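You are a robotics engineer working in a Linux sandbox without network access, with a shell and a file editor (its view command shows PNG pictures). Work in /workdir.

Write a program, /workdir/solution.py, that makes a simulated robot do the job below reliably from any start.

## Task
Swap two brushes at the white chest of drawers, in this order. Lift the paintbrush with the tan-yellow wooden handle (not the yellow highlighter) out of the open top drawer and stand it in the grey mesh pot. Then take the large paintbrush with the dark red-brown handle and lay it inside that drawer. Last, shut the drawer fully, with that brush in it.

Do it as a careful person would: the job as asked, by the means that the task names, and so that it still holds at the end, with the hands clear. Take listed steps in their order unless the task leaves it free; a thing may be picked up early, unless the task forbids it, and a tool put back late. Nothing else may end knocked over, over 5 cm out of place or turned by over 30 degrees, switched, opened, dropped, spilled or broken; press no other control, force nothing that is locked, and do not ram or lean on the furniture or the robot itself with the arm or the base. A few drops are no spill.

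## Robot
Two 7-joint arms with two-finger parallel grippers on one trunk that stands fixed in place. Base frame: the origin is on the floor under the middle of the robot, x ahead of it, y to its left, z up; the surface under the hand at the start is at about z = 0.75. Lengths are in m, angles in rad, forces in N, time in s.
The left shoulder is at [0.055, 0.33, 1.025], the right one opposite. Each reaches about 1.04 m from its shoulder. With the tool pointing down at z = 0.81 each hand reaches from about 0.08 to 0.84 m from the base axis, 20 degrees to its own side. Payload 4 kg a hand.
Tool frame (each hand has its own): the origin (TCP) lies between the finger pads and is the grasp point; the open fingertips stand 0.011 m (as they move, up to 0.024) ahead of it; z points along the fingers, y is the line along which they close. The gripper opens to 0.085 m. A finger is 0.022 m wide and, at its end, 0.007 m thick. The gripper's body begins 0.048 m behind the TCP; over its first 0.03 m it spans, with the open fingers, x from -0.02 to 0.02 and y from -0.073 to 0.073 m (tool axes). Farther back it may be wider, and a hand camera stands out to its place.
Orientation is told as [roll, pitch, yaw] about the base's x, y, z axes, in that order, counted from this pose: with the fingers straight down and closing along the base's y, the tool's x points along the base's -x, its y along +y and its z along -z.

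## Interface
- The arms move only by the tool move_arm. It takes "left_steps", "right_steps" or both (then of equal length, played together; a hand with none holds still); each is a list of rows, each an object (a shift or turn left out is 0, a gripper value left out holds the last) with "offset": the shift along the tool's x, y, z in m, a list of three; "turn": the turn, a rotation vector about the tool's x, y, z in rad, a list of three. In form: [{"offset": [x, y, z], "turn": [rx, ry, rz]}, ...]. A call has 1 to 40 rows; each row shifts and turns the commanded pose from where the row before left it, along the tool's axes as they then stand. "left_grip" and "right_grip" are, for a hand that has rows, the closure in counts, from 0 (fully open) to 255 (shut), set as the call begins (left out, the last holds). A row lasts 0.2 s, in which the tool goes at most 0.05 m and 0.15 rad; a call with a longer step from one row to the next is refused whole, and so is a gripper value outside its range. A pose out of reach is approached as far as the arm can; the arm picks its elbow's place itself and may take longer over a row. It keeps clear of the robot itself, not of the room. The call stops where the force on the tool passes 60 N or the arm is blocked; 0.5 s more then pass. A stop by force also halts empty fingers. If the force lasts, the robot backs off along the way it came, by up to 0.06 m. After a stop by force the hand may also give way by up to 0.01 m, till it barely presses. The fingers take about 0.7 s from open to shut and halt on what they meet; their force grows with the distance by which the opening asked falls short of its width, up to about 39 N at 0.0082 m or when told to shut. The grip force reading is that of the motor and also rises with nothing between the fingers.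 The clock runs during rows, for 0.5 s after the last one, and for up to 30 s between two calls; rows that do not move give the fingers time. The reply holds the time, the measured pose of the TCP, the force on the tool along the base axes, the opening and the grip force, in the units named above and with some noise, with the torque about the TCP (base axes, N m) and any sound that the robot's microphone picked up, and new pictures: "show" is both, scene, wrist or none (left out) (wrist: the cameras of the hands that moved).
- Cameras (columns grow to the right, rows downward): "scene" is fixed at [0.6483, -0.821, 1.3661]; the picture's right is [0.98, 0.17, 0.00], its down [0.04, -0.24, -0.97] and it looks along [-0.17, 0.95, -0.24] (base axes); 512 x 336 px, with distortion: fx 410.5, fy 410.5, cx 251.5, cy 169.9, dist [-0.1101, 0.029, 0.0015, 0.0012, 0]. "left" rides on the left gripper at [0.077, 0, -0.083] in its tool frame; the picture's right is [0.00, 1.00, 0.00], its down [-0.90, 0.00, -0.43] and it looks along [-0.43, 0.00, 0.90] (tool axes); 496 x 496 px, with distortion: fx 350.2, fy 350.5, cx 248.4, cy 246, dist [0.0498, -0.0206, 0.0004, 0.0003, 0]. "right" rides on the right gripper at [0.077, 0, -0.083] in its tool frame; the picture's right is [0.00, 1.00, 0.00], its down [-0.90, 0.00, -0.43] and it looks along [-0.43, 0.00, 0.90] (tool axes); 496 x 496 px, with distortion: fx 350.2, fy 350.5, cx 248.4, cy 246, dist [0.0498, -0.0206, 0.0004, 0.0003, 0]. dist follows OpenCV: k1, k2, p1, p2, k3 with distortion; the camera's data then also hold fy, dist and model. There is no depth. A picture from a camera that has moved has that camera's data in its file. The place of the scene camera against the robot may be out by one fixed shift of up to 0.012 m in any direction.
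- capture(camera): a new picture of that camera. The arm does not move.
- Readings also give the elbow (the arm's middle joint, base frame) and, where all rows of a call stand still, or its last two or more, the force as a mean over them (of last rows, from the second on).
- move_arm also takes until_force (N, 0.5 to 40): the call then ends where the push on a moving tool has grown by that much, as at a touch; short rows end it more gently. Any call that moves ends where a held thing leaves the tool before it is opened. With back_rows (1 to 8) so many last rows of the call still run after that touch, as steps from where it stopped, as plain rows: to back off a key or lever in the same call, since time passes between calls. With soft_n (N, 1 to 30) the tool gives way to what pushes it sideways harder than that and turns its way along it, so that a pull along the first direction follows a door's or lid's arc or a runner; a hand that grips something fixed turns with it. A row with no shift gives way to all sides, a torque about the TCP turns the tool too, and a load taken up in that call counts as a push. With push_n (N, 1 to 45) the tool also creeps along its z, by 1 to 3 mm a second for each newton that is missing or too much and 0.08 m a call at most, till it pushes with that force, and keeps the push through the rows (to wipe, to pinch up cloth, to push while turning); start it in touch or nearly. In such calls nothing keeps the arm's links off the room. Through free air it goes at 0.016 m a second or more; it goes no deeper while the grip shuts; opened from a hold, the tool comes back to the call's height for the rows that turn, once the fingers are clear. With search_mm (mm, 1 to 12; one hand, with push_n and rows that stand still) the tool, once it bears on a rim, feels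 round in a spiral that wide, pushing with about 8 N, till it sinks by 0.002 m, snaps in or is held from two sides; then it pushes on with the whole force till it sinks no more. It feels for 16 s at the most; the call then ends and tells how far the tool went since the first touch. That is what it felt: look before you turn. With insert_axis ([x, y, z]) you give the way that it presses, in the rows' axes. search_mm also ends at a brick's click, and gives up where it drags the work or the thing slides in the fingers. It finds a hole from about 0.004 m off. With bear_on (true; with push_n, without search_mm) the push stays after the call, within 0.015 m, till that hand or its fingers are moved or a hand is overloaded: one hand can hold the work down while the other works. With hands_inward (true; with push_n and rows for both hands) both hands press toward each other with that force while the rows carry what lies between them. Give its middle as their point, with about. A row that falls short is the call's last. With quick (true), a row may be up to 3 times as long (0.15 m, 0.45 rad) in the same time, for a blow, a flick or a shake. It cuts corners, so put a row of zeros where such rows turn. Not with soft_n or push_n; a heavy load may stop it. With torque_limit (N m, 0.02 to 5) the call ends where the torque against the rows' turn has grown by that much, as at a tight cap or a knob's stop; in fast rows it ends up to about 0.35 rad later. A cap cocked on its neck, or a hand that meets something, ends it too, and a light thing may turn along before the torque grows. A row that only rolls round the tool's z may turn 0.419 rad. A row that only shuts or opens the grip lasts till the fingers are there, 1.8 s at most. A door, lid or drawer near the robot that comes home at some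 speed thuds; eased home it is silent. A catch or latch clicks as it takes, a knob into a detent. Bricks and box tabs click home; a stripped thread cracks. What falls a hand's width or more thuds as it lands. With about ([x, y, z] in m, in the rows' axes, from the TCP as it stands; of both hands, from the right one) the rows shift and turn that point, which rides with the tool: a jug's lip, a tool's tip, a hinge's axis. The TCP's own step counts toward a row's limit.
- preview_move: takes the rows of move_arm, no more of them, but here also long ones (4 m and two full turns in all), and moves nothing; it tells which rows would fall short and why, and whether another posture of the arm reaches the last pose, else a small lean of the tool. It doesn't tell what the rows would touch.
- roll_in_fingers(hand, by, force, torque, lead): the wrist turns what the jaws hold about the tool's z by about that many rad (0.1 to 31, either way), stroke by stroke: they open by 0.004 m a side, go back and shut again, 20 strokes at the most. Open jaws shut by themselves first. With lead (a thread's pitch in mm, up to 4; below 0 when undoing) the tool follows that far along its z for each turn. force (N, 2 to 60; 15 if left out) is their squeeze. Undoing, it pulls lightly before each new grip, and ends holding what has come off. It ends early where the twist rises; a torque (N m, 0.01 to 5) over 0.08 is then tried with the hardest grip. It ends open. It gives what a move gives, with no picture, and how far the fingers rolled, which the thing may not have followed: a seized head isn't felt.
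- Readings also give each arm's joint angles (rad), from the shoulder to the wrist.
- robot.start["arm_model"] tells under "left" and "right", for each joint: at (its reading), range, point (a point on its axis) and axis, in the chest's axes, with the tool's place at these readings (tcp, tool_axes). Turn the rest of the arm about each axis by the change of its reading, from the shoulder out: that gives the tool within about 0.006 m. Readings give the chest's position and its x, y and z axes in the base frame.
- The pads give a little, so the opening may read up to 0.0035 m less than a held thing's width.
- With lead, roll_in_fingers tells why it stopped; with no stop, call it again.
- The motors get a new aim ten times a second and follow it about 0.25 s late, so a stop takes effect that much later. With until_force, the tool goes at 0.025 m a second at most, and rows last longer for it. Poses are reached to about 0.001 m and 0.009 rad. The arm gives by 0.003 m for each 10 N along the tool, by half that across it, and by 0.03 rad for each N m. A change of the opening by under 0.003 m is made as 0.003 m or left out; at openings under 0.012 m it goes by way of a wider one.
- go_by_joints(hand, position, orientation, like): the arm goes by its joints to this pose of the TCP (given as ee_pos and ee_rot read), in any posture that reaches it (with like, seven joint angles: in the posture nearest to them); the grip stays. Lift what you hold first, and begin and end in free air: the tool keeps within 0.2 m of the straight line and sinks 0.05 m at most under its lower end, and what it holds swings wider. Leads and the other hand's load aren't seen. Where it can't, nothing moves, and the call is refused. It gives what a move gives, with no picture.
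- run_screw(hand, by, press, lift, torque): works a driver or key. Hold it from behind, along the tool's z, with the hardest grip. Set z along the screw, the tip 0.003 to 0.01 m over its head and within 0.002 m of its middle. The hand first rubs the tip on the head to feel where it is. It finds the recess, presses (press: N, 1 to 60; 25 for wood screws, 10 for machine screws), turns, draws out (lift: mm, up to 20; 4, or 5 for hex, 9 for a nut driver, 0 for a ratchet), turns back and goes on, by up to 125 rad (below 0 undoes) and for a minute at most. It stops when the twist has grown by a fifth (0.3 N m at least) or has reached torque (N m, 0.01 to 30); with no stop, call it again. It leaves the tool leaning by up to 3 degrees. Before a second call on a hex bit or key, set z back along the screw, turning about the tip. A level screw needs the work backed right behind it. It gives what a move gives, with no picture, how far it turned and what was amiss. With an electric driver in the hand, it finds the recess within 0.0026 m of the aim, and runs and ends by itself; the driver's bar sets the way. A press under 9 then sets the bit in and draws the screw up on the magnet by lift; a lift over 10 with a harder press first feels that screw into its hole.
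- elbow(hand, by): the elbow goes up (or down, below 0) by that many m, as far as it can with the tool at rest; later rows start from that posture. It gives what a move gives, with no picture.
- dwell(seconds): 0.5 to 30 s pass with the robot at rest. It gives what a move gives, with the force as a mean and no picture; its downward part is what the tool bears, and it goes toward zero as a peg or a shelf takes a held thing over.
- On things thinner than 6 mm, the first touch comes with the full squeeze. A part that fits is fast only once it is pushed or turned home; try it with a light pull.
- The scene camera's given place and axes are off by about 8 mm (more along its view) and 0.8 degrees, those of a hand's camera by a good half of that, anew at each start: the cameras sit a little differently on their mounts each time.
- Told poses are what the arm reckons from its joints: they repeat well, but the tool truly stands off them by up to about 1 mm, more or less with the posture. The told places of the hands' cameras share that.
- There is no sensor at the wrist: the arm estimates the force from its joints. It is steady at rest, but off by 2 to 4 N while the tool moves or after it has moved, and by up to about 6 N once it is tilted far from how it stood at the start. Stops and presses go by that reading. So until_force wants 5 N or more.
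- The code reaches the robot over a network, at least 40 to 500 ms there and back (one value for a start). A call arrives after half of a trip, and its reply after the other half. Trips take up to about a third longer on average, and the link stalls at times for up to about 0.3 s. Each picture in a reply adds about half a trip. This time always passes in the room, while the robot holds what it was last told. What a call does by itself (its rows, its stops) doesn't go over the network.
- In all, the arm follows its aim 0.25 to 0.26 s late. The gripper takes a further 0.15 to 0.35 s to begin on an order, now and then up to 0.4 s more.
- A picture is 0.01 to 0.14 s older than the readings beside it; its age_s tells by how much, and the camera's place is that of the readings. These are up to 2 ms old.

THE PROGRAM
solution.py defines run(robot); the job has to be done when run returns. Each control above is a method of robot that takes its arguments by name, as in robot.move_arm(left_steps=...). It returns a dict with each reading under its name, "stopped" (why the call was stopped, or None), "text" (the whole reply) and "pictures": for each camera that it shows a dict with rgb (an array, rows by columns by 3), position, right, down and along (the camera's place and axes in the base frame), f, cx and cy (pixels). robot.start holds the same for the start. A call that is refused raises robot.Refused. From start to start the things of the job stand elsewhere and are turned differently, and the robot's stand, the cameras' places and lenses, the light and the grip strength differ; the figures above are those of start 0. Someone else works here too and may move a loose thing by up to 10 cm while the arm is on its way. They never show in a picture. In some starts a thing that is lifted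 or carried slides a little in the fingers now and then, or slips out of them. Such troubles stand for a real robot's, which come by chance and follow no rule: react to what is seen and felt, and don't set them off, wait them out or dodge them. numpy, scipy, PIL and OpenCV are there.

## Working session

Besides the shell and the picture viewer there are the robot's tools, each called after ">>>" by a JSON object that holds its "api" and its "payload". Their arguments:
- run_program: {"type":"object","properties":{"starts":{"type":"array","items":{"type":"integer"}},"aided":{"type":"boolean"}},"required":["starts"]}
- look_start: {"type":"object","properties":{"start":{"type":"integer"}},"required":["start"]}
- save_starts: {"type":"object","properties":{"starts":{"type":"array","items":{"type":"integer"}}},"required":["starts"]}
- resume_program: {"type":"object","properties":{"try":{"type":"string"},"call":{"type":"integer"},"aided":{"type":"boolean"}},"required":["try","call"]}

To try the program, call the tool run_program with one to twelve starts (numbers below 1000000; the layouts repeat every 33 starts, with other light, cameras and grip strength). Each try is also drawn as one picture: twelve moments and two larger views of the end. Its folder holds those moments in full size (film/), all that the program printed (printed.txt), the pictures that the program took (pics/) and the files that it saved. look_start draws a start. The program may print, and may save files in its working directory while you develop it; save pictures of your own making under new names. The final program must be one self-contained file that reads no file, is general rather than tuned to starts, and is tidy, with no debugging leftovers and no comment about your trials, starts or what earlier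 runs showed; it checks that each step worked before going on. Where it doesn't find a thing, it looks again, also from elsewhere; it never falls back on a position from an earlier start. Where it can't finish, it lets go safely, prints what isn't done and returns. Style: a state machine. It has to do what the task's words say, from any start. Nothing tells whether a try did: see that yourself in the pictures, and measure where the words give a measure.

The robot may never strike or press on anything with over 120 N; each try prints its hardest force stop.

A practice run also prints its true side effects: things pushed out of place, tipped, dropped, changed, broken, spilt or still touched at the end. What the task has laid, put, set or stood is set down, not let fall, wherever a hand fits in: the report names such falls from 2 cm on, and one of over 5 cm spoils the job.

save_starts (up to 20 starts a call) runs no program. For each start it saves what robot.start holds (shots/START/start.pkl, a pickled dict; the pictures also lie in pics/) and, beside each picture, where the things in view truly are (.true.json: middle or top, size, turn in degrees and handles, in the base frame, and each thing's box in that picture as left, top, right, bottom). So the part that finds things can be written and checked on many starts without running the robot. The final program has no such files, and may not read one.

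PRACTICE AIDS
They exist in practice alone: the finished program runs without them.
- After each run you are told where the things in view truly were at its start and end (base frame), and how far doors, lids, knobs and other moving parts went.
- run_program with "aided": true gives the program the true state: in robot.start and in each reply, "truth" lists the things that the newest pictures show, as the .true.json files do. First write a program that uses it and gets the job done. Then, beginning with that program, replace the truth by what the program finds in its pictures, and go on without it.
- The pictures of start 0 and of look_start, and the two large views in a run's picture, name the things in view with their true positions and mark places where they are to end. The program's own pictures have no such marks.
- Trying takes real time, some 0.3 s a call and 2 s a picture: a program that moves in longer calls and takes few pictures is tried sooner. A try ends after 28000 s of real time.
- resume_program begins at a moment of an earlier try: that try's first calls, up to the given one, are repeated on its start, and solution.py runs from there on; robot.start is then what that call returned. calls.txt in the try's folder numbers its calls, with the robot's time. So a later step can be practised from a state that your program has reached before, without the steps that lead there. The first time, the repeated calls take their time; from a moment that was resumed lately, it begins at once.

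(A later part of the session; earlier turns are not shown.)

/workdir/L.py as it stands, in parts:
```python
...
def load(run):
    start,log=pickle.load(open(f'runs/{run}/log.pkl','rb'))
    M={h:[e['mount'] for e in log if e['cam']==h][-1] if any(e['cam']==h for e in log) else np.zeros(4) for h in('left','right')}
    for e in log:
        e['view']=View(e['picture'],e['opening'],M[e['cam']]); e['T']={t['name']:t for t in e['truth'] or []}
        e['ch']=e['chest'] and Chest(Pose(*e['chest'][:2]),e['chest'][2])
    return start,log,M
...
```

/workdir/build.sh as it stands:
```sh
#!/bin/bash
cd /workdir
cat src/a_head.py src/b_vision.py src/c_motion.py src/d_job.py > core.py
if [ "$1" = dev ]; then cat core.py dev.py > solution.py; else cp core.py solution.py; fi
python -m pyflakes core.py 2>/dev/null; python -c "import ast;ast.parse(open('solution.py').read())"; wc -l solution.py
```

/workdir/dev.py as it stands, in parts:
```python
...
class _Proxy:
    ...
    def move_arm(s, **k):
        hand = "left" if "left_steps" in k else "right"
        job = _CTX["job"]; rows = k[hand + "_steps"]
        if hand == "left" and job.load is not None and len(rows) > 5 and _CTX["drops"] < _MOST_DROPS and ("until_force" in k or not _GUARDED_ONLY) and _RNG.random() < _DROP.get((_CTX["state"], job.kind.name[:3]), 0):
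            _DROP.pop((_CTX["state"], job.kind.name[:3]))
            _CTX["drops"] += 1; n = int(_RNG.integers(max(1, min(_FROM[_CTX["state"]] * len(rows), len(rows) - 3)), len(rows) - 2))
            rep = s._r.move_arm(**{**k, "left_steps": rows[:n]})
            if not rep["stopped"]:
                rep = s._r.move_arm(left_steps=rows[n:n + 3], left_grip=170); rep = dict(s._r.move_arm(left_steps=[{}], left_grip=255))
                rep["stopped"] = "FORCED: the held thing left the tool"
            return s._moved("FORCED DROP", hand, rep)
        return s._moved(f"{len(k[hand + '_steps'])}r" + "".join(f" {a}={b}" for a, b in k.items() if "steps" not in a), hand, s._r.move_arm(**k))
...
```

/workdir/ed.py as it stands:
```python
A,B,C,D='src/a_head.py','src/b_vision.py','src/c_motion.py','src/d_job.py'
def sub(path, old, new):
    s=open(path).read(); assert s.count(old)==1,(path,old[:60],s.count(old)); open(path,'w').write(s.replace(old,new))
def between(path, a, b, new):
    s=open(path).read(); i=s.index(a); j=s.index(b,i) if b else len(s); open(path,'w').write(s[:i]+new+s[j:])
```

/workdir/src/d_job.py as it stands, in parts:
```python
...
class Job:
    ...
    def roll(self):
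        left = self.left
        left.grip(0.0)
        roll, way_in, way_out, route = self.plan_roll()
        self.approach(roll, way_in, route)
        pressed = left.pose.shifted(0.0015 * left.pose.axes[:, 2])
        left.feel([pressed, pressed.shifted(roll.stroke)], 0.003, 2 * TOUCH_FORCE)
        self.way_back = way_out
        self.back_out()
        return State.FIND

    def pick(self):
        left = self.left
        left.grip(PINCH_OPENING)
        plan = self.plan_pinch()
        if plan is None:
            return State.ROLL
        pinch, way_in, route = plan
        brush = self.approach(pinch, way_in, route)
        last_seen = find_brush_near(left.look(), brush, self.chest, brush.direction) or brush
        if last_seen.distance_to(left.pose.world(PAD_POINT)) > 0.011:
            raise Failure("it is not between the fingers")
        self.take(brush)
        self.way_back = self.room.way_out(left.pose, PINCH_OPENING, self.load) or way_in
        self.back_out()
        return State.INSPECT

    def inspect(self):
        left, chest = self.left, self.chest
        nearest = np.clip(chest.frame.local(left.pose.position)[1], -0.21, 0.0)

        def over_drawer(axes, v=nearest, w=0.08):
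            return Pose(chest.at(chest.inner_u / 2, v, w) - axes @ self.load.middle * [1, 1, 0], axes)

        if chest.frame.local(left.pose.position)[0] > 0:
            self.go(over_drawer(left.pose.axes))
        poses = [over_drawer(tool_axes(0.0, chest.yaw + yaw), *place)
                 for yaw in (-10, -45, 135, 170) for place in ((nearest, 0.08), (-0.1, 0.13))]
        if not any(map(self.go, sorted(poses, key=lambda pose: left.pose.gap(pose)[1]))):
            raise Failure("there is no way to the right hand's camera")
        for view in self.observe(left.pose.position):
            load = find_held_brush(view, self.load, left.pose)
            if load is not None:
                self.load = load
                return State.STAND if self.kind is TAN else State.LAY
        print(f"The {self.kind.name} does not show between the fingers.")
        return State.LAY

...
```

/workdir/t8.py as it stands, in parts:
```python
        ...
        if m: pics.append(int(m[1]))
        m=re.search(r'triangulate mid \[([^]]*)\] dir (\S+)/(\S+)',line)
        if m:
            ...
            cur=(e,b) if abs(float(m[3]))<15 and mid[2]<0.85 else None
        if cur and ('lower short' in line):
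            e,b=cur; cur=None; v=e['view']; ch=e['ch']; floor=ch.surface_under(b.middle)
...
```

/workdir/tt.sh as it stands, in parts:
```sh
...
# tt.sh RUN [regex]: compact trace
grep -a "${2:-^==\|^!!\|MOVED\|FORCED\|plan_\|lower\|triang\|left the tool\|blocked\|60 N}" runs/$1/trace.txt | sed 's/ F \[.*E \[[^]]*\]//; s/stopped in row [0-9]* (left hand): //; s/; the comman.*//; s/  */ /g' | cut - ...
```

View /workdir/v/a.png

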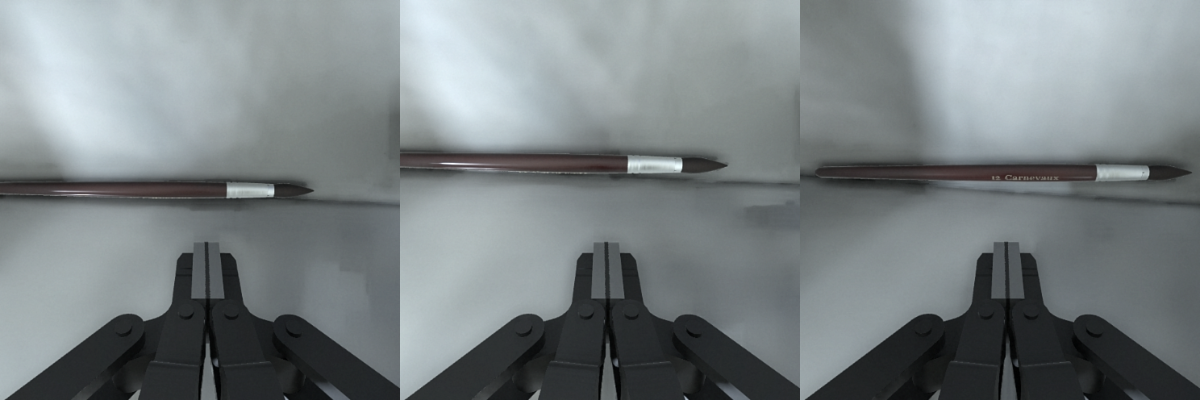

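```bash
cd /workdir && python - <<'E'
from ed import *
between('dev.py','_PLACE = {','\n_FROM','_PLACE = {}')
E
./build.sh dev; rm -rf src_bak2; cp -r src src_bak2; awk 'length>105 {print FILENAME": "FNR": "length}' src/*.py
```

```text
1759 solution.py
src/a_head.py: 235: 107
src/d_job.py: 327: 106
src/d_job.py: 567: 113
```

>>> {"api": "run_program", "payload": {"starts": [112,113,114,115,116,117,118,132,133,134,135,136], "aided": false}}

```text
start 112: the program ran to its end; ended at 228 s after 147 calls; force stops 0; side effects: none; picture: runs/024_start112/film.png
truly, at the start (base frame, m): mop paintbrush middle [0.51, 0.234, 0.775], turned -2.0 degrees; brush pot middle [0.765, 0.15, 0.999], turned -90.0 degrees; large round paintbrush middle [0.675, 0.048, 0.955], turned -90.0 degrees; top supply chest drawer inside top [0.539, 0.25, 0.769], turned -90.0 degrees; top supply chest drawer middle [0.478, 0.25, 0.81], slid to 0.3 (shut 0.0, open 0.343)
truly, at the end (base frame, m): mop paintbrush middle [0.788, 0.148, 1.038], turned -16.0 degrees; brush pot middle [0.766, 0.15, 0.999], turned -90.0 degrees; top supply chest drawer middle [0.778, 0.25, 0.81], slid to -0.0 (shut 0.0, open 0.343); spare rose paint pan middle [0.71, 0.27, 0.955], turned -72.0 degrees; spare sap green paint pan middle [0.71, 0.31, 0.955], turned -82.0 degrees; spare lemon yellow paint pan middle [0.71, 0.35, 0.955], turned -92.0 degrees
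truly, parts that move: top supply chest drawer slides from 0 (shut) to 343 (open) mm: 300 at the start, -0 to 300 on the way, -0 at the end
The red-brown brush has slipped out of the fingers.
The job is done.
surv find pick insp stan revi find pick reco find pick insp lay find revi shut | t=228 previews 32 pics 29

start 113: the program ran to its end; ended at 242 s after 148 calls; force stops 0; side effects: none; picture: runs/024_start113/film.png
truly, at the start (base frame, m): mop paintbrush middle [0.51, 0.184, 0.775], turned -2.0 degrees; brush pot middle [0.765, 0.1, 0.999], turned -90.0 degrees; large round paintbrush middle [0.675, -0.001, 0.955], turned -90.0 degrees; top supply chest drawer inside top [0.539, 0.2, 0.769], turned -90.0 degrees; top supply chest drawer middle [0.478, 0.2, 0.81], slid to 0.3 (shut 0.0, open 0.343)
truly, at the end (base frame, m): mop paintbrush middle [0.786, 0.089, 1.037], turned -21.0 degrees; brush pot middle [0.766, 0.1, 0.999], turned -90.0 degrees; top supply chest drawer middle [0.778, 0.2, 0.81], slid to -0.0 (shut 0.0, open 0.343); spare rose paint pan middle [0.71, 0.22, 0.955], turned -72.0 degrees; spare sap green paint pan middle [0.71, 0.26, 0.955], turned -82.0 degrees; spare lemon yellow paint pan middle [0.71, 0.3, 0.955], turned -92.0 degrees; spare cerulean paint pan middle [0.71, 0.34, 0.955], turned -102.0 degrees
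truly, parts that move: top supply chest drawer slides from 0 (shut) to 343 (open) mm: 300 at the start, -0 to 300 on the way, -0 at the end
The red-brown brush has slipped out of the fingers.
The job is done.
surv find pick insp stan revi find pick reco find pick insp lay find revi shut | t=242 previews 33 pics 29

start 114: the program ran to its end; ended at 212 s after 131 calls; force stops 0; side effects: none; picture: runs/024_start114/film.png
truly, at the start (base frame, m): mop paintbrush middle [0.51, 0.234, 0.775], turned -2.0 degrees; brush pot middle [0.765, 0.15, 0.999], turned -90.0 degrees; large round paintbrush middle [0.675, 0.048, 0.955], turned -90.0 degrees; top supply chest drawer inside top [0.539, 0.25, 0.769], turned -90.0 degrees; top supply chest drawer middle [0.478, 0.25, 0.81], slid to 0.3 (shut 0.0, open 0.343)
truly, at the end (base frame, m): mop paintbrush middle [0.789, 0.152, 1.038], turned -16.0 degrees; brush pot middle [0.765, 0.15, 0.999], turned -90.0 degrees; top supply chest drawer middle [0.778, 0.25, 0.81], slid to -0.0 (shut 0.0, open 0.343); spare rose paint pan middle [0.71, 0.27, 0.955], turned -72.0 degrees; spare sap green paint pan middle [0.71, 0.31, 0.955], turned -82.0 degrees; spare lemon yellow paint pan middle [0.71, 0.35, 0.955], turned -92.0 degrees; spare cerulean paint pan middle [0.71, 0.39, 0.955], turned -102.0 degrees
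truly, parts that move: top supply chest drawer slides from 0 (shut) to 343 (open) mm: 300 at the start, -0 to 300 on the way, -0 at the end
The job is done.
surv find pick insp stan revi find pick insp lay find revi shut | t=212 previews 31 pics 25

start 115: the program ran to its end; ended at 235 s after 130 calls; force stops 0; side effects: none; picture: runs/024_start115/film.png
truly, at the start (base frame, m): mop paintbrush middle [0.51, 0.284, 0.775], turned -2.0 degrees; brush pot middle [0.765, 0.2, 0.999], turned -90.0 degrees; large round paintbrush middle [0.675, 0.099, 0.955], turned -90.0 degrees; top supply chest drawer inside top [0.539, 0.3, 0.769], turned -90.0 degrees; top supply chest drawer middle [0.478, 0.3, 0.81], slid to 0.3 (shut 0.0, open 0.343); ruler middle [0.535, -0.415, 0.751], turned -87.0 degrees
truly, at the end (base frame, m): mop paintbrush middle [0.786, 0.192, 1.038], turned -9.0 degrees; brush pot middle [0.766, 0.2, 0.999], turned -90.0 degrees; top supply chest drawer middle [0.778, 0.3, 0.81], slid to -0.0 (shut 0.0, open 0.343); spare rose paint pan middle [0.71, 0.32, 0.955], turned -72.0 degrees; spare sap green paint pan middle [0.71, 0.36, 0.955], turned -82.0 degrees
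truly, parts that move: top supply chest drawer slides from 0 (shut) to 343 (open) mm: 300 at the start, -0 to 300 on the way, -0 at the end
The job is done.
surv find pick insp stan revi find pick insp lay find revi shut | t=235 previews 30 pics 25

start 116: the program ran to its end; ended at 599 s after 398 calls; force stops 0; side effects: none; picture: runs/024_start116/film.png
truly, at the start (base frame, m): mop paintbrush middle [0.51, 0.334, 0.775], turned -2.0 degrees; brush pot middle [0.765, 0.25, 0.999], turned -90.0 degrees; large round paintbrush middle [0.675, 0.149, 0.955], turned -90.0 degrees; top supply chest drawer inside top [0.539, 0.35, 0.769], turned -90.0 degrees; top supply chest drawer middle [0.478, 0.35, 0.81], slid to 0.3 (shut 0.0, open 0.343); ruler middle [0.535, -0.365, 0.751], turned -87.0 degrees
truly, at the end (base frame, m): mop paintbrush middle [0.788, 0.249, 1.037], turned -5.0 degrees; brush pot middle [0.765, 0.25, 0.999], turned -90.0 degrees; top supply chest drawer middle [0.778, 0.35, 0.81], slid to -0.0 (shut 0.0, open 0.343); spare rose paint pan middle [0.71, 0.37, 0.955], turned -72.0 degrees; spare sap green paint pan middle [0.71, 0.41, 0.955], turned -82.0 degrees; spare lemon yellow paint pan middle [0.71, 0.45, 0.955], turned -92.0 degrees; spare cerulean paint pan middle [0.71, 0.49, 0.955], turned -102.0 degrees
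truly, parts that move: top supply chest drawer slides from 0 (shut) to 343 (open) mm: 300 at the start, -0 to 300 on the way, -0 at the end
The tan brush has slipped out of the fingers.
The tan brush has slipped out of the fingers.
The tan brush has slipped out of the fingers.
The job is done.
surv find pick reco find pick insp reco find roll find roll find roll find roll find roll find roll find pick insp reco find roll find roll find pick insp stan reco insp stan reco insp stan revi find pick insp lay find revi shut | t=599 previews 110 pics 73

start 117: the program ran to its end; ended at 257 s after 130 calls; force stops 0; side effects: none; picture: runs/024_start117/film.png
truly, at the start (base frame, m): mop paintbrush middle [0.51, 0.234, 0.775], turned -2.0 degrees; brush pot middle [0.765, 0.15, 0.999], turned -90.0 degrees; large round paintbrush middle [0.675, 0.048, 0.955], turned -90.0 degrees; top supply chest drawer inside top [0.539, 0.25, 0.769], turned -90.0 degrees; top supply chest drawer middle [0.478, 0.25, 0.81], slid to 0.3 (shut 0.0, open 0.343)
truly, at the end (base frame, m): mop paintbrush middle [0.788, 0.148, 1.037], turned -16.0 degrees; brush pot middle [0.766, 0.15, 0.999], turned -90.0 degrees; top supply chest drawer middle [0.778, 0.25, 0.81], slid to -0.0 (shut 0.0, open 0.343); spare rose paint pan middle [0.71, 0.27, 0.955], turned -72.0 degrees; spare sap green paint pan middle [0.71, 0.31, 0.955], turned -82.0 degrees
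truly, parts that move: top supply chest drawer slides from 0 (shut) to 343 (open) mm: 300 at the start, -0 to 300 on the way, -0 at the end
The job is done.
surv find pick insp stan revi find pick insp lay find revi shut | t=257 previews 30 pics 25

start 118: the program ran to its end; ended at 363 s after 221 calls; force stops 0; side effects: none; picture: runs/024_start118/film.png
truly, at the start (base frame, m): mop paintbrush middle [0.51, 0.284, 0.775], turned -2.0 degrees; brush pot middle [0.765, 0.2, 0.999], turned -90.0 degrees; large round paintbrush middle [0.675, 0.099, 0.955], turned -90.0 degrees; top supply chest drawer inside top [0.539, 0.3, 0.769], turned -90.0 degrees; top supply chest drawer middle [0.478, 0.3, 0.81], slid to 0.3 (shut 0.0, open 0.343)
truly, at the end (base frame, m): mop paintbrush middle [0.781, 0.196, 1.038], turned -13.0 degrees; brush pot middle [0.759, 0.199, 0.999], turned -89.0 degrees; top supply chest drawer middle [0.778, 0.3, 0.81], slid to -0.0 (shut 0.0, open 0.343); spare rose paint pan middle [0.71, 0.32, 0.955], turned -72.0 degrees; spare sap green paint pan middle [0.71, 0.36, 0.955], turned -82.0 degrees; spare lemon yellow paint pan middle [0.71, 0.4, 0.955], turned -92.0 degrees
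truly, parts that move: top supply chest drawer slides from 0 (shut) to 343 (open) mm: 300 at the start, -0 to 300 on the way, -0 at the end
The tan brush has slipped out of the fingers.
The tan brush has slipped out of the fingers.
The red-brown brush has slipped out of the fingers.
The job is done.
surv find pick insp stan reco revi reta stan reco insp reco revi reta stan revi find pick insp lay reco find pick insp lay find revi shut | t=363 previews 59 pics 38

start 132: the program ran to its end; ended at 234 s after 130 calls; force stops 0; side effects: none; picture: runs/024_start132/film.png
truly, at the start (base frame, m): mop paintbrush middle [0.51, 0.334, 0.775], turned -2.0 degrees; brush pot middle [0.765, 0.25, 0.999], turned -90.0 degrees; large round paintbrush middle [0.675, 0.148, 0.955], turned -90.0 degrees; top supply chest drawer inside top [0.539, 0.35, 0.769], turned -90.0 degrees; top supply chest drawer middle [0.478, 0.35, 0.81], slid to 0.3 (shut 0.0, open 0.343)
truly, at the end (base frame, m): mop paintbrush middle [0.788, 0.248, 1.037], turned -6.0 degrees; brush pot middle [0.765, 0.25, 0.999], turned -90.0 degrees; top supply chest drawer middle [0.778, 0.35, 0.81], slid to -0.0 (shut 0.0, open 0.343); spare rose paint pan middle [0.71, 0.37, 0.955], turned -72.0 degrees; spare sap green paint pan middle [0.71, 0.41, 0.955], turned -82.0 degrees; spare lemon yellow paint pan middle [0.71, 0.45, 0.955], turned -92.0 degrees; spare cerulean paint pan middle [0.71, 0.49, 0.955], turned -102.0 degrees
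truly, parts that move: top supply chest drawer slides from 0 (shut) to 343 (open) mm: 300 at the start, -0 to 300 on the way, -0 at the end
The job is done.
surv find pick insp stan revi find pick insp lay find revi shut | t=234 previews 30 pics 25

start 133: the program ran to its end; ended at 246 s after 154 calls; force stops 0; side effects: none; picture: runs/024_start133/film.png
truly, at the start (base frame, m): mop paintbrush middle [0.51, 0.184, 0.775], turned -2.0 degrees; brush pot middle [0.765, 0.1, 0.999], turned -90.0 degrees; large round paintbrush middle [0.675, -0.002, 0.955], turned -90.0 degrees; top supply chest drawer inside top [0.539, 0.2, 0.769], turned -90.0 degrees; top supply chest drawer middle [0.478, 0.2, 0.81], slid to 0.3 (shut 0.0, open 0.343)
truly, at the end (base frame, m): mop paintbrush middle [0.786, 0.091, 1.037], turned -20.0 degrees; brush pot middle [0.766, 0.099, 0.999], turned -90.0 degrees; top supply chest drawer middle [0.778, 0.2, 0.81], slid to -0.0 (shut 0.0, open 0.343); spare rose paint pan middle [0.71, 0.22, 0.955], turned -72.0 degrees; spare sap green paint pan middle [0.71, 0.26, 0.955], turned -82.0 degrees; spare lemon yellow paint pan middle [0.71, 0.3, 0.955], turned -92.0 degrees
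truly, parts that move: top supply chest drawer slides from 0 (shut) to 343 (open) mm: 300 at the start, -0 to 300 on the way, -0 at the end
The tan brush has slipped out of the fingers.
The job is done.
surv find pick reco find pick insp stan revi find pick insp lay find revi shut | t=246 previews 36 pics 30

start 134: the program ran to its end; ended at 231 s after 146 calls; force stops 0; side effects: none; picture: runs/024_start134/film.png
truly, at the start (base frame, m): mop paintbrush middle [0.51, 0.234, 0.775], turned -2.0 degrees; brush pot middle [0.765, 0.15, 0.999], turned -90.0 degrees; large round paintbrush middle [0.675, 0.048, 0.955], turned -90.0 degrees; top supply chest drawer inside top [0.539, 0.25, 0.769], turned -90.0 degrees; top supply chest drawer middle [0.478, 0.25, 0.81], slid to 0.3 (shut 0.0, open 0.343)
truly, at the end (base frame, m): mop paintbrush middle [0.786, 0.141, 1.037], turned -15.0 degrees; brush pot middle [0.765, 0.15, 0.999], turned -90.0 degrees; top supply chest drawer middle [0.778, 0.25, 0.81], slid to -0.0 (shut 0.0, open 0.343); spare rose paint pan middle [0.71, 0.27, 0.955], turned -72.0 degrees; spare sap green paint pan middle [0.71, 0.31, 0.955], turned -82.0 degrees
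truly, parts that move: top supply chest drawer slides from 0 (shut) to 343 (open) mm: 300 at the start, -0 to 300 on the way, -0 at the end
The job is done.
surv find pick insp stan revi find pick reco find pick insp lay find revi shut | t=231 previews 33 pics 29

start 135: the program ran to its end; ended at 211 s after 125 calls; force stops 0; side effects: none; picture: runs/024_start135/film.png
truly, at the start (base frame, m): mop paintbrush middle [0.51, 0.234, 0.775], turned -2.0 degrees; brush pot middle [0.765, 0.15, 0.999], turned -90.0 degrees; large round paintbrush middle [0.675, 0.049, 0.955], turned -90.0 degrees; top supply chest drawer inside top [0.539, 0.25, 0.769], turned -90.0 degrees; top supply chest drawer middle [0.478, 0.25, 0.81], slid to 0.3 (shut 0.0, open 0.343)
truly, at the end (base frame, m): mop paintbrush middle [0.787, 0.146, 1.037], turned -18.0 degrees; brush pot middle [0.765, 0.15, 0.999], turned -90.0 degrees; top supply chest drawer middle [0.778, 0.25, 0.81], slid to -0.0 (shut 0.0, open 0.343); spare rose paint pan middle [0.71, 0.27, 0.955], turned -72.0 degrees; spare sap green paint pan middle [0.71, 0.31, 0.955], turned -82.0 degrees; spare lemon yellow paint pan middle [0.71, 0.35, 0.955], turned -92.0 degrees
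truly, parts that move: top supply chest drawer slides from 0 (shut) to 343 (open) mm: 300 at the start, -0 to 300 on the way, -0 at the end
The job is done.
surv find pick insp stan revi find pick insp lay find revi shut | t=211 previews 28 pics 24

start 136: the program ran to its end; ended at 352 s after 198 calls; force stops 0; side effects: none; picture: runs/024_start136/film.png
truly, at the start (base frame, m): mop paintbrush middle [0.51, 0.184, 0.775], turned -2.0 degrees; brush pot middle [0.765, 0.1, 0.999], turned -90.0 degrees; large round paintbrush middle [0.675, -0.001, 0.955], turned -90.0 degrees; top supply chest drawer inside top [0.539, 0.2, 0.769], turned -90.0 degrees; top supply chest drawer middle [0.478, 0.2, 0.81], slid to 0.3 (shut 0.0, open 0.343)
truly, at the end (base frame, m): mop paintbrush middle [0.788, 0.098, 1.038], turned -19.0 degrees; brush pot middle [0.765, 0.1, 0.999], turned -90.0 degrees; top supply chest drawer middle [0.778, 0.2, 0.81], slid to -0.0 (shut 0.0, open 0.343); spare rose paint pan middle [0.71, 0.22, 0.955], turned -72.0 degrees; spare sap green paint pan middle [0.71, 0.26, 0.955], turned -82.0 degrees; spare lemon yellow paint pan middle [0.71, 0.3, 0.955], turned -92.0 degrees
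truly, parts that move: top supply chest drawer slides from 0 (shut) to 343 (open) mm: 300 at the start, -0 to 300 on the way, -0 at the end
The brush cannot be stood in the pot as it is held.
The red-brown brush has slipped out of the fingers.
The job is done.
surv find pick reco find pick insp stan lay find pick insp stan revi find pick reco find pick insp lay find revi shut | t=351 previews 43 pics 39
```

```bash
cd /workdir && f(){ grep -a '^!! Could\|plan_roll\|plan_pinch\|triang\|lower\|find_held' runs/$1/trace.txt | sed 's/  */ /g; s/cpu.*//; s/!! Could not [^:]*: /!! /; s/route.*//; s/triangulate mid/T/; s/plan_roll/R/; s/plan_pinch/P/; s/toward /to/; s/lower short/s/; s/find_held_brush/H/; s/stopped in row [0-9]* (left hand): //; s/; the comm.*//; s/\(H .*\) mid.*/\1/' | cut -c1-60 | tr '\n' '|'; echo; }; f 024_start116 | cut -c1-2300; echo; f 024_start136 | cut -c1-420; python - <<'E'
import pickle,cv2,numpy as np
start,log=pickle.load(open('/workdir/runs/024_start116/log.pkl','rb'))
r=[e for e in log if e['tag'].endswith('roll')]
ims=[cv2.resize(np.clip(e['picture']['rgb'][:,:,::-1]*1.3,0,255).astype(np.uint8),(300,300)) for e in r]
cv2.imwrite('/workdir/v/a.png',np.vstack([np.hstack(ims[:4]),np.hstack(ims[4:8])]))
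E
```

```text
 s 0.2 | T [508.4 334.6 773.9] dir -2.1/1.0| P 135 side 1 lean 0 bank 0 | s 0.5 |!! the held thing left the tool| T [513.7 334.4 774.3] dir -1.9/0.8| P 135 side 1 lean 0 bank 0 | s 0.2 |!! the held thing left the tool| T [591.7 423.8 783.1] dir 73.8/2.2| R 110 to164 side -1 lean 22 dist 16 | s -1.1 | T [578.8 427.4 782.7] dir 75.4/2.2| R 110 to165 side -1 lean 22 dist 16 | s 0.2 | T [565.4 430.5 782.8] dir 77.1/2.0| R 110 to167 side -1 lean 12 dist 16 | s -0.3 | T [552.4 435.7 783.2] dir 78.8/1.8| R 110 to169 side -1 lean 12 dist 16 | s -0.8 | T [538.1 438.1 784.3] dir 80.4/1.3| R 50 to-10 side 1 lean 0 dist 11 | s -2.5 | T [549.3 435.7 782.9] dir 79.4/1.8| R 50 to-11 side 1 lean 0 dist 4 | s -0.9 | T [552.2 435.1 783.1] dir 79.2/1.8| P 135 side 1 lean 16 bank 5 | s -5.4 |!! the held thing left the tool| T [472.2 357.1 781.4] dir 122.9/2.9| R 70 to-147 side -1 lean 0 dist 16 | s -1.7 | T [457.8 347.2 780.5] dir 127.2/5.1| R 50 to-143 side -1 lean 0 dist 16 | s -3.0 | T [442.5 336. 778.3] dir 131.2/3.5| P 142 side -1 lean -24 bank 0 | s -4.1 | H hold 130.3 z 18.8 rot 24.0|!! the pot and the brush do not show together.| H hold 131.5 z 21.1 rot 24.4|!! the pot and the brush do not show together.| H hold 134.5 z 19.3 rot 23.1| H hold 131.9 z 21.8 rot 22.0| s 1.1 | T [675.6 149.8 954.4] dir -90.5/0.9| P 125 side -1 lean 0 bank 0 | s 0.2 | H hold 126.3 z 15.8 rot -0.9| s 0.1 | T [495. 128.6 773.9] dir -44.9/0.8|

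 s 0.2 | T [505.5 183.3 775.2] dir -1.8/1.1| P 135 side 1 lean 0 bank 0 |!! it is not where it was.| T [536.1 185.4 775.6] dir -1.7/0.9| P 135 side 1 lean 8 bank 0 | s 0.3 | H hold 126.6 z 16.9 rot 38.7| s -0.4 | T [490.5 21.3 773.5] dir 59.9/0.9| P 135 side 1 lean 0 bank 0 | s 0.2 | H hold 134.7 z 14.8 rot -0.9| H hold 132.6 z 17.7 rot -0.8| s -0.9 | T [672.6 0.3 954.7] dir -90.6/1.5| P 104 side -1 lean -16 bank 0 |
```

View /workdir/v/a.png

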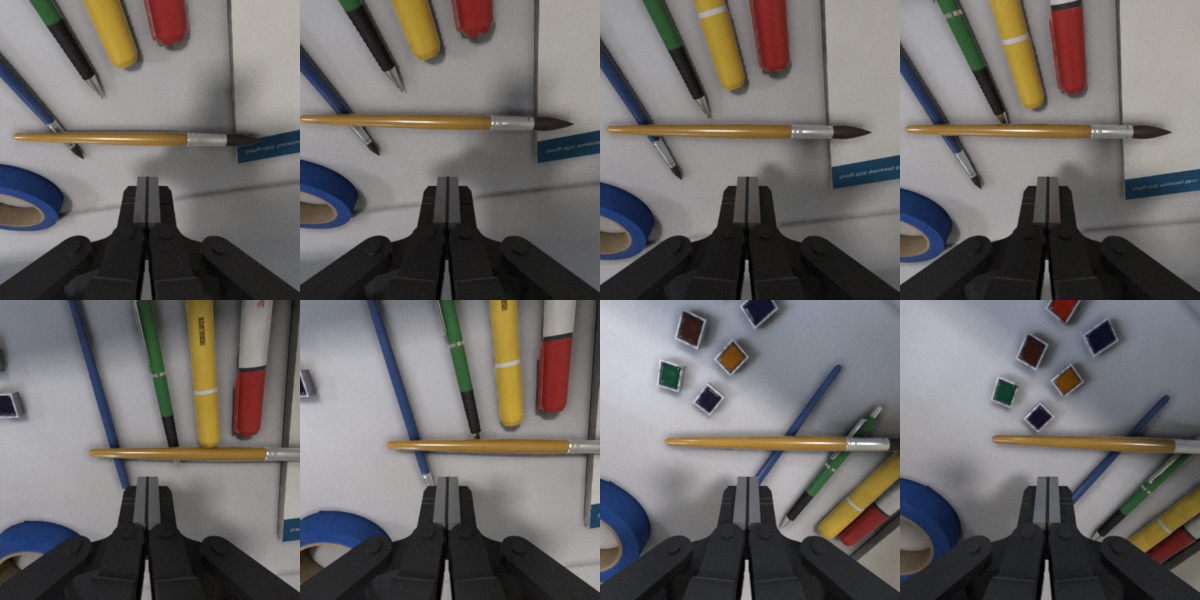

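```bash
cd /workdir && g(){ sed 's/ J \[.*E \[[^]]*\]//; s/stopped in row \([0-9]*\) (left hand): /row \1 /; s/  */ /g; s/until_force/uf/' | cut -c1-120; }; awk '/== pick/{n++} n==2' runs/024_start136/trace.txt | sed -n '1,/find_held/p' | g; grep -a fit_chest runs/024_start136/trace.txt | tail -1; echo; sed -n '/== stand/,/== recover/p' runs/024_start116/trace.txt | g | head -26 | grep -av "measure_mount\|preview"; grep -a "lean [1-9]\|find_held" runs/01[3-8]*/trace.txt runs/02*/trace.txt | grep -a -A1 "plan_pinch 1[2-5]. side 1 lean [1-9]" | grep -a "plan_pinch\|find_held" | sed 's/runs.//; s/.trace.txt://; s/  */ /g; s/ mid.*//; s/ route.*//; s/ roll.*//' | cut -c1-70 | paste - - | head -12
```

```text
== pick tan brush t=67
 70 l 1r left_grip=192 -> [ 525.9 240.9 1019.5] [-0. -0. 0.] op 0.0211 F [-1.2 1.6 -2.2] 
 plan_pinch 135 side 1 lean 8 bank 0 route 1 cpu 0.2
 72 l 3r -> [ 564.2 184.7 1019.9] [ 0. -8. -2.] op 0.0211 F [-0.4 -0.4 -1.8] 
 75 l 12r -> [564.1 183.8 839.9] [ 0. -8. -2.] op 0.0211 F [ 0.9 0.3 -0.7] 
 pic 10pick left
 find_brush_near mid [539.7 185.1 774.4] dir -1.6/-0.0
 76 l 1r -> [566.5 183.9 839.9] [ 0. -8. -2.] op 0.0211 F [ 0.2 0.5 -0.9] 
 79 l 9r uf=7.0 -> [571.6 184.1 805.8] [-0. -8. -2.] op 0.0208 F [ 1. -0.1 -1.5] 
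 82 l 11r uf=7.0 -> [573. 183.8 794.7] [ 0. -8. -2.] op 0.0208 F [-1.1 0.7 -0.4] row 11 the force on the tool changed by
 lower short 0.3 cpu 0.0
 pic 11pick left
 find_brush_near mid [542.9 184.9 774.4] dir -1.6/-0.0
 84 l 1r left_grip=255 -> [573.3 183.8 794.9] [ 0. -8. -1.] op 0.0109 F [-0.5 0.1 -0.7] 
 88 l 18r -> [ 562.3 185.2 1020.3] [ 0. -8. -2.] op 0.0106 F [-1.3 -0.3 -2. ] 
== inspect tan brush t=88
 90 l 2r -> [ 525.4 178.1 1030.7] [ -0. -0. -10.] op 0.0106 F [ 0.6 1.4 -1.8] 
 92 r 9r -> [ 401. 1.4 1216. ] [ -0. -45. 56.] op 0.0851 F [2.1 0.9 0.7] 
 pic 12insp right
 measure_mount [-0.4 -5.4 -4.1 4.1]
 find_held_brush hold 126.6 z 16.9 rot 38.7 mid [ 496.1 183.3 1037.6] dir -10.0/-38.5
      fit_chest [617.3 201.6 950.2] yaw 0.2 open 0.298

== stand tan brush t=428
 plan_stand route 1 cpu 0.2
 436 l 30r -> [ 775.5 246.3 1207.3] [176. 86. -30.] op 0.0106 F [-0.6 -1.5 0.9] 
!! Could not stand the brush in the pot: the pot and the brush do not show together.
== recover tan brush t=436
== stand tan brush t=443
 plan_stand route 1 cpu 0.0
 448 l 17r -> [ 774. 249.5 1211.2] [175. 85. -11.] op 0.0106 F [-1.4 -0.6 1.2] 
!! Could not stand the brush in the pot: the pot and the brush do not show together.
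== recover tan brush t=448
== stand tan brush t=458
 plan_stand route 1 cpu 0.0
 463 l 17r -> [ 777.4 248.6 1213. ] [-178. 87. -5.] op 0.0106 F [-0.2 -1.2 1.7] 
 465 r 6r -> [ 638.5 72.9 1260. ] [ -0. -45. 55.] op 0.0851 F [-2.1 -1.7 1.4] 
013_start33 plan_pinch 121 side 1 lean 8	013_start33 find_held_brush hold 123.5 z 19.8 rot 6.4
013_start39 plan_pinch 128 side 1 lean 16	013_start39 find_held_brush hold 128.5 z 18.9 rot 14.7
016_start67 plan_pinch 135 side 1 lean 8	016_start67 find_held_brush hold 136.6 z 15.0 rot -0.3
017_start35 plan_pinch 121 side 1 lean 16	017_start35 find_held_brush hold 121.2 z 21.2 rot 16.2
017_start35 plan_pinch 128 side 1 lean 32	017_start35 find_held_brush hold 135.8 z 17.3 rot -1.5
017_start41 plan_pinch 125 side 1 lean 8	017_start41 find_held_brush hold 126.5 z 20.1 rot 7.9
018_start101 plan_pinch 149 side 1 lean 32	018_start101 find_held_brush hold 149.9 z 17.7 rot 0.8
018_start103 plan_pinch 156 side 1 lean 8	018_start103 plan_pinch 149 side 1 lean 8
018_start103 plan_pinch 149 side 1 lean 8	018_start104 plan_pinch 135 side 1 lean 16
018_start104 find_held_brush hold 136.4 z 17.4 rot 15.2	018_start105 plan_pinch 135 side 1 lean 8
018_start105 find_held_brush hold 130.0 z 21.5 rot 28.4	018_start110 plan_pinch 142 side 1 lean 24
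018_start110 find_held_brush hold 141.3 z 21.7 rot 23.3	018_start110 plan_pinch 125 side 1 lean 8
```

```bash
cd /workdir && wc -l src/*.py && cat src/a_head.py
```

```text
  249 src/a_head.py
  390 src/b_vision.py
  308 src/c_motion.py
  659 src/d_job.py
 1606 total
"""Swap two brushes at the white chest of drawers, then shut the drawer.

The left hand does the work. The right hand only lends its camera, to see how a
brush sits in the left fingers and where the pot stands. Every place is measured
in pictures or by touch; the constants below are sizes of the hand and the things.
"""
import itertools
from collections import Counter
from contextlib import suppress
from dataclasses import dataclass, replace
from enum import Enum
from functools import lru_cache, partial

import cv2
import numpy as np
from scipy.ndimage import map_coordinates
from scipy.optimize import minimize
from scipy.spatial.transform import Rotation

UP = np.array([0.0, 0.0, 1.0])
TOOL_DOWN = np.diag([-1.0, 1.0, -1.0])
PAD_POINT = np.array([0.0, 0.0, 0.018])     # where the fingers pinch a lying brush, in the tool's frame

# The chest, from the middle of its top's front edge: u into it, v to the left, w up.
TOP_DEPTH, TOP_HALF_WIDTH, TOP_THICKNESS = 0.42, 0.40, 0.02
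FRONT_SHUT_U, FRONT_THICKNESS, FRONT_HALF_WIDTH = 0.012, 0.019, 0.385
FRONT_TOP_W, FRONT_BOTTOM_W = -0.030, -0.208
SIDE_INNER_V, SIDE_TOP_W, SIDE_THICKNESS = 0.3435, -0.050, 0.012
FLOOR_W, DRAWER_DEPTH = -0.181, 0.354
KNOB_AHEAD, KNOB_V, KNOB_W = 0.022, 0.201, -0.119

POT_RADIUS, POT_HEIGHT, POT_BOTTOM = 0.040, 0.098, 0.004
BRUSH_RADIUS = 0.0052


@dataclass(frozen=True)
class BrushKind:
    """A brush's sizes, its handle's colour, and how far from its foot it is best held.

    Hues are in degrees (0 yellow, 90 red) and bound HUE_LIKENESS; lightest is a log
    brightness against the white of the chest.
    """
    name: str
    length: float
    handle: float
    ferrule: float
    hues: tuple
    saturation: float
    lightest: float
    hold: float


HUE_LIKENESS = (0.0, 0.6, 1.0, 1.0, 0.0)
TAN = BrushKind("tan brush", 0.197, 0.146, 0.026, (4, 10, 17, 40, 48), 0.35, 0.6, 0.135)
RED = BrushKind("red-brown brush", 0.225, 0.168, 0.031, (50, 58, 66, 125, 140), 0.16, -0.1, 0.125)


class Failure(Exception):
    """A step did not work."""


# ---------------------------------------------------------------- geometry

def unit(vector):
    return vector / np.linalg.norm(vector)


def turn(axis, degrees):
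    return cv2.Rodrigues(np.radians(degrees) * np.asarray(axis, float))[0]


def heading(degrees):
    return turn(UP, degrees)[:, 0]


def bearing(vector):
    return np.degrees(np.arctan2(vector[1], vector[0]))


def tool_axes(tilt=0.0, yaw=0.0):
    """Fingers down, then raised by tilt toward the heading yaw (degrees)."""
    return turn(UP, yaw) @ turn([0, 1, 0], -tilt) @ TOOL_DOWN


@dataclass(frozen=True)
class Pose:
    position: np.ndarray
    axes: np.ndarray

    def world(self, points):
        return np.asarray(points) @ self.axes.T + self.position

    def local(self, points):
        return (np.asarray(points) - self.position) @ self.axes

    def shifted(self, offset):
        return Pose(self.position + offset, self.axes)

    def gap(self, other):
        """Distance and angle to another pose."""
        angle = Rotation.from_matrix(self.axes.T @ other.axes).magnitude()
        return np.linalg.norm(other.position - self.position), angle

    def path(self, other, step, swing):
        """Evenly spaced poses after this one, ending at the other."""
        distance, angle = self.gap(other)
        count = int(max(1, np.ceil(distance / step), np.ceil(angle / swing)))
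        rotation = Rotation.from_matrix(self.axes.T @ other.axes).as_rotvec()
        return [Pose(self.position + share * (other.position - self.position),
                     self.axes @ Rotation.from_rotvec(share * rotation).as_matrix())
                for share in np.arange(1, count + 1) / count]


@dataclass(frozen=True)
class Brush:
    """A brush as a line from the end of its handle (the foot) toward its bristles."""
    kind: BrushKind
    foot: np.ndarray
    direction: np.ndarray

    def at(self, distance):
        return self.foot + np.multiply.outer(distance, self.direction)

    @property
    def middle(self):
        return self.at(self.kind.length / 2)

    @property
    def is_steep(self):
        return abs(self.direction[2]) > 0.4

    @property
    def across(self):
        return unit(np.cross(UP, self.direction))

    def points(self):
        return self.at(np.linspace(0, self.kind.length, 16))

    def flanks(self, offsets):
        """Points at these level offsets beside the thick part of the handle, a row for each place."""
        return self.at(np.linspace(0.07, 0.14, 8))[:, None] + np.outer(offsets, self.across)

    def seen_from(self, pose):
        return Brush(self.kind, pose.local(self.foot), self.direction @ pose.axes)

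    def carried_to(self, pose):
        return Brush(self.kind, pose.world(self.foot), pose.axes @ self.direction)

    def gap(self, other):
        return np.linalg.norm(self.points() - other.points(), axis=1).max()

    def distance_to(self, points):
        nearest = self.at(np.clip((points - self.foot) @ self.direction, 0, self.kind.length))
        return np.linalg.norm(points - nearest, axis=-1)

    def settled(self, height):
        """The brush laid flat at this height of its axis, unless it is clearly propped up."""
        ends = self.at(np.array([0.0, self.kind.length]))
        rise = np.maximum(ends[:, 2] - height, 0.0)
        ends[:, 2] = height + (rise if rise.max() > 0.007 else 0.0)
        return Brush(self.kind, ends[0], unit(ends[1] - ends[0]))


@dataclass(frozen=True)
class Chest:
    frame: Pose
    opening: float

    @property
    def yaw(self):
        return bearing(self.frame.axes[:, 0])

    @property
    def outer_u(self):
        return FRONT_SHUT_U - self.opening

    @property
    def inner_u(self):
        """Where the drawer's inside begins: behind the front and a board like the sides."""
        return self.outer_u + FRONT_THICKNESS + SIDE_THICKNESS

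    def at(self, u, v, w):
        return self.frame.world([u, v, w])

    def surface_under(self, point):
        """Height of the top or the drawer's floor, whichever lies under the point."""
        on_top = self.frame.local(point)[2] > -TOP_THICKNESS
        return self.frame.position[2] + (0.0 if on_top else FLOOR_W)

    def bears(self, points):
        """Whether the lowest of the points lies about on the top or on the drawer's floor."""
        lowest = points[points[:, 2].argmin()]
        return -0.02 < lowest[2] - self.surface_under(lowest) < 0.05

    def holds(self, points):
        """Whether all the points lie inside the drawer, under its rim."""
        u, v, w = self.frame.local(points).T
        return (u.min() > self.inner_u - 0.01 and np.abs(v).max() < SIDE_INNER_V + 0.02
                and w.max() < SIDE_TOP_W - 0.02)

    def sheet(self, u_range, v_range, w, pitch):
        """A level grid of points."""
        return grid(self.frame.shifted(w * UP), u_range, v_range, pitch)

    def drawer_sheet(self, rise=0.0, pitch=0.0015):
        return self.sheet((self.inner_u, self.inner_u + DRAWER_DEPTH),
                          (-SIDE_INNER_V, SIDE_INNER_V), FLOOR_W + rise, pitch)

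    def top_sheet(self, rise=0.0, pitch=0.0015):
        return self.sheet((-0.03, TOP_DEPTH), (-TOP_HALF_WIDTH, TOP_HALF_WIDTH), rise, pitch)

    def slanting_sheets(self):
        """Grids in the planes where a brush may lean from the drawer's floor against an edge."""
        half_depth = -self.inner_u / 2
        edges = [(0.0, 0.0, 0.0, 180, SIDE_INNER_V), (self.inner_u, 0.0, SIDE_TOP_W, 0, SIDE_INNER_V),
                 (-half_depth, SIDE_INNER_V, SIDE_TOP_W, -90, half_depth),
                 (-half_depth, -SIDE_INNER_V, SIDE_TOP_W, 90, half_depth)]
        for (u, v, w, inward, half_length), slope in itertools.product(edges, (62, 70, 54, 78, 46, 38)):
            axes = turn(UP, self.yaw + inward) @ turn([0, 1, 0], slope)
            plane = Pose(self.at(u, v, w) + BRUSH_RADIUS * axes[:, 2], axes)
            down = (w - FLOOR_W) / np.sin(np.radians(slope))
            yield grid(plane, (down - 0.24, down + 0.01), (-half_length, half_length), 0.0015)

    def hides(self, eye, points):
        """Which of the points the top, the drawer's front or its sides hide from the eye."""
        eye, points = self.frame.local(eye), self.frame.local(points)

        def crossing(w):
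            share = min(w - eye[2], 0.0) / np.minimum(points[..., 2] - eye[2], -1e-6)
            return eye + share[..., None] * (points - eye)

        hidden = (crossing(-TOP_THICKNESS)[..., 0] > -0.003) | (crossing(0.0)[..., 0] > -0.003)
        hidden |= crossing(FRONT_TOP_W)[..., 0] < self.outer_u + FRONT_THICKNESS + 0.003
        at_rim = crossing(SIDE_TOP_W)
        hidden |= (at_rim[..., 0] < self.inner_u - 0.002) | (np.abs(at_rim[..., 1]) > SIDE_INNER_V + 0.002)
        return hidden & (points[..., 2] < SIDE_TOP_W)


def grid(plane, first_range, second_range, pitch):
    """Points in the plane of a pose's first two axes; rows run along the first."""
    first, second = np.meshgrid(np.arange(*first_range, pitch), np.arange(*second_range, pitch),
                                indexing="ij")
    return plane.world(np.stack([first, second, np.zeros_like(first)], -1))


def fingertip(opening):
    """How far the fingertips stand ahead of the TCP."""
    return 0.0248 - 0.0138 * (opening / 0.085) ** 2
```

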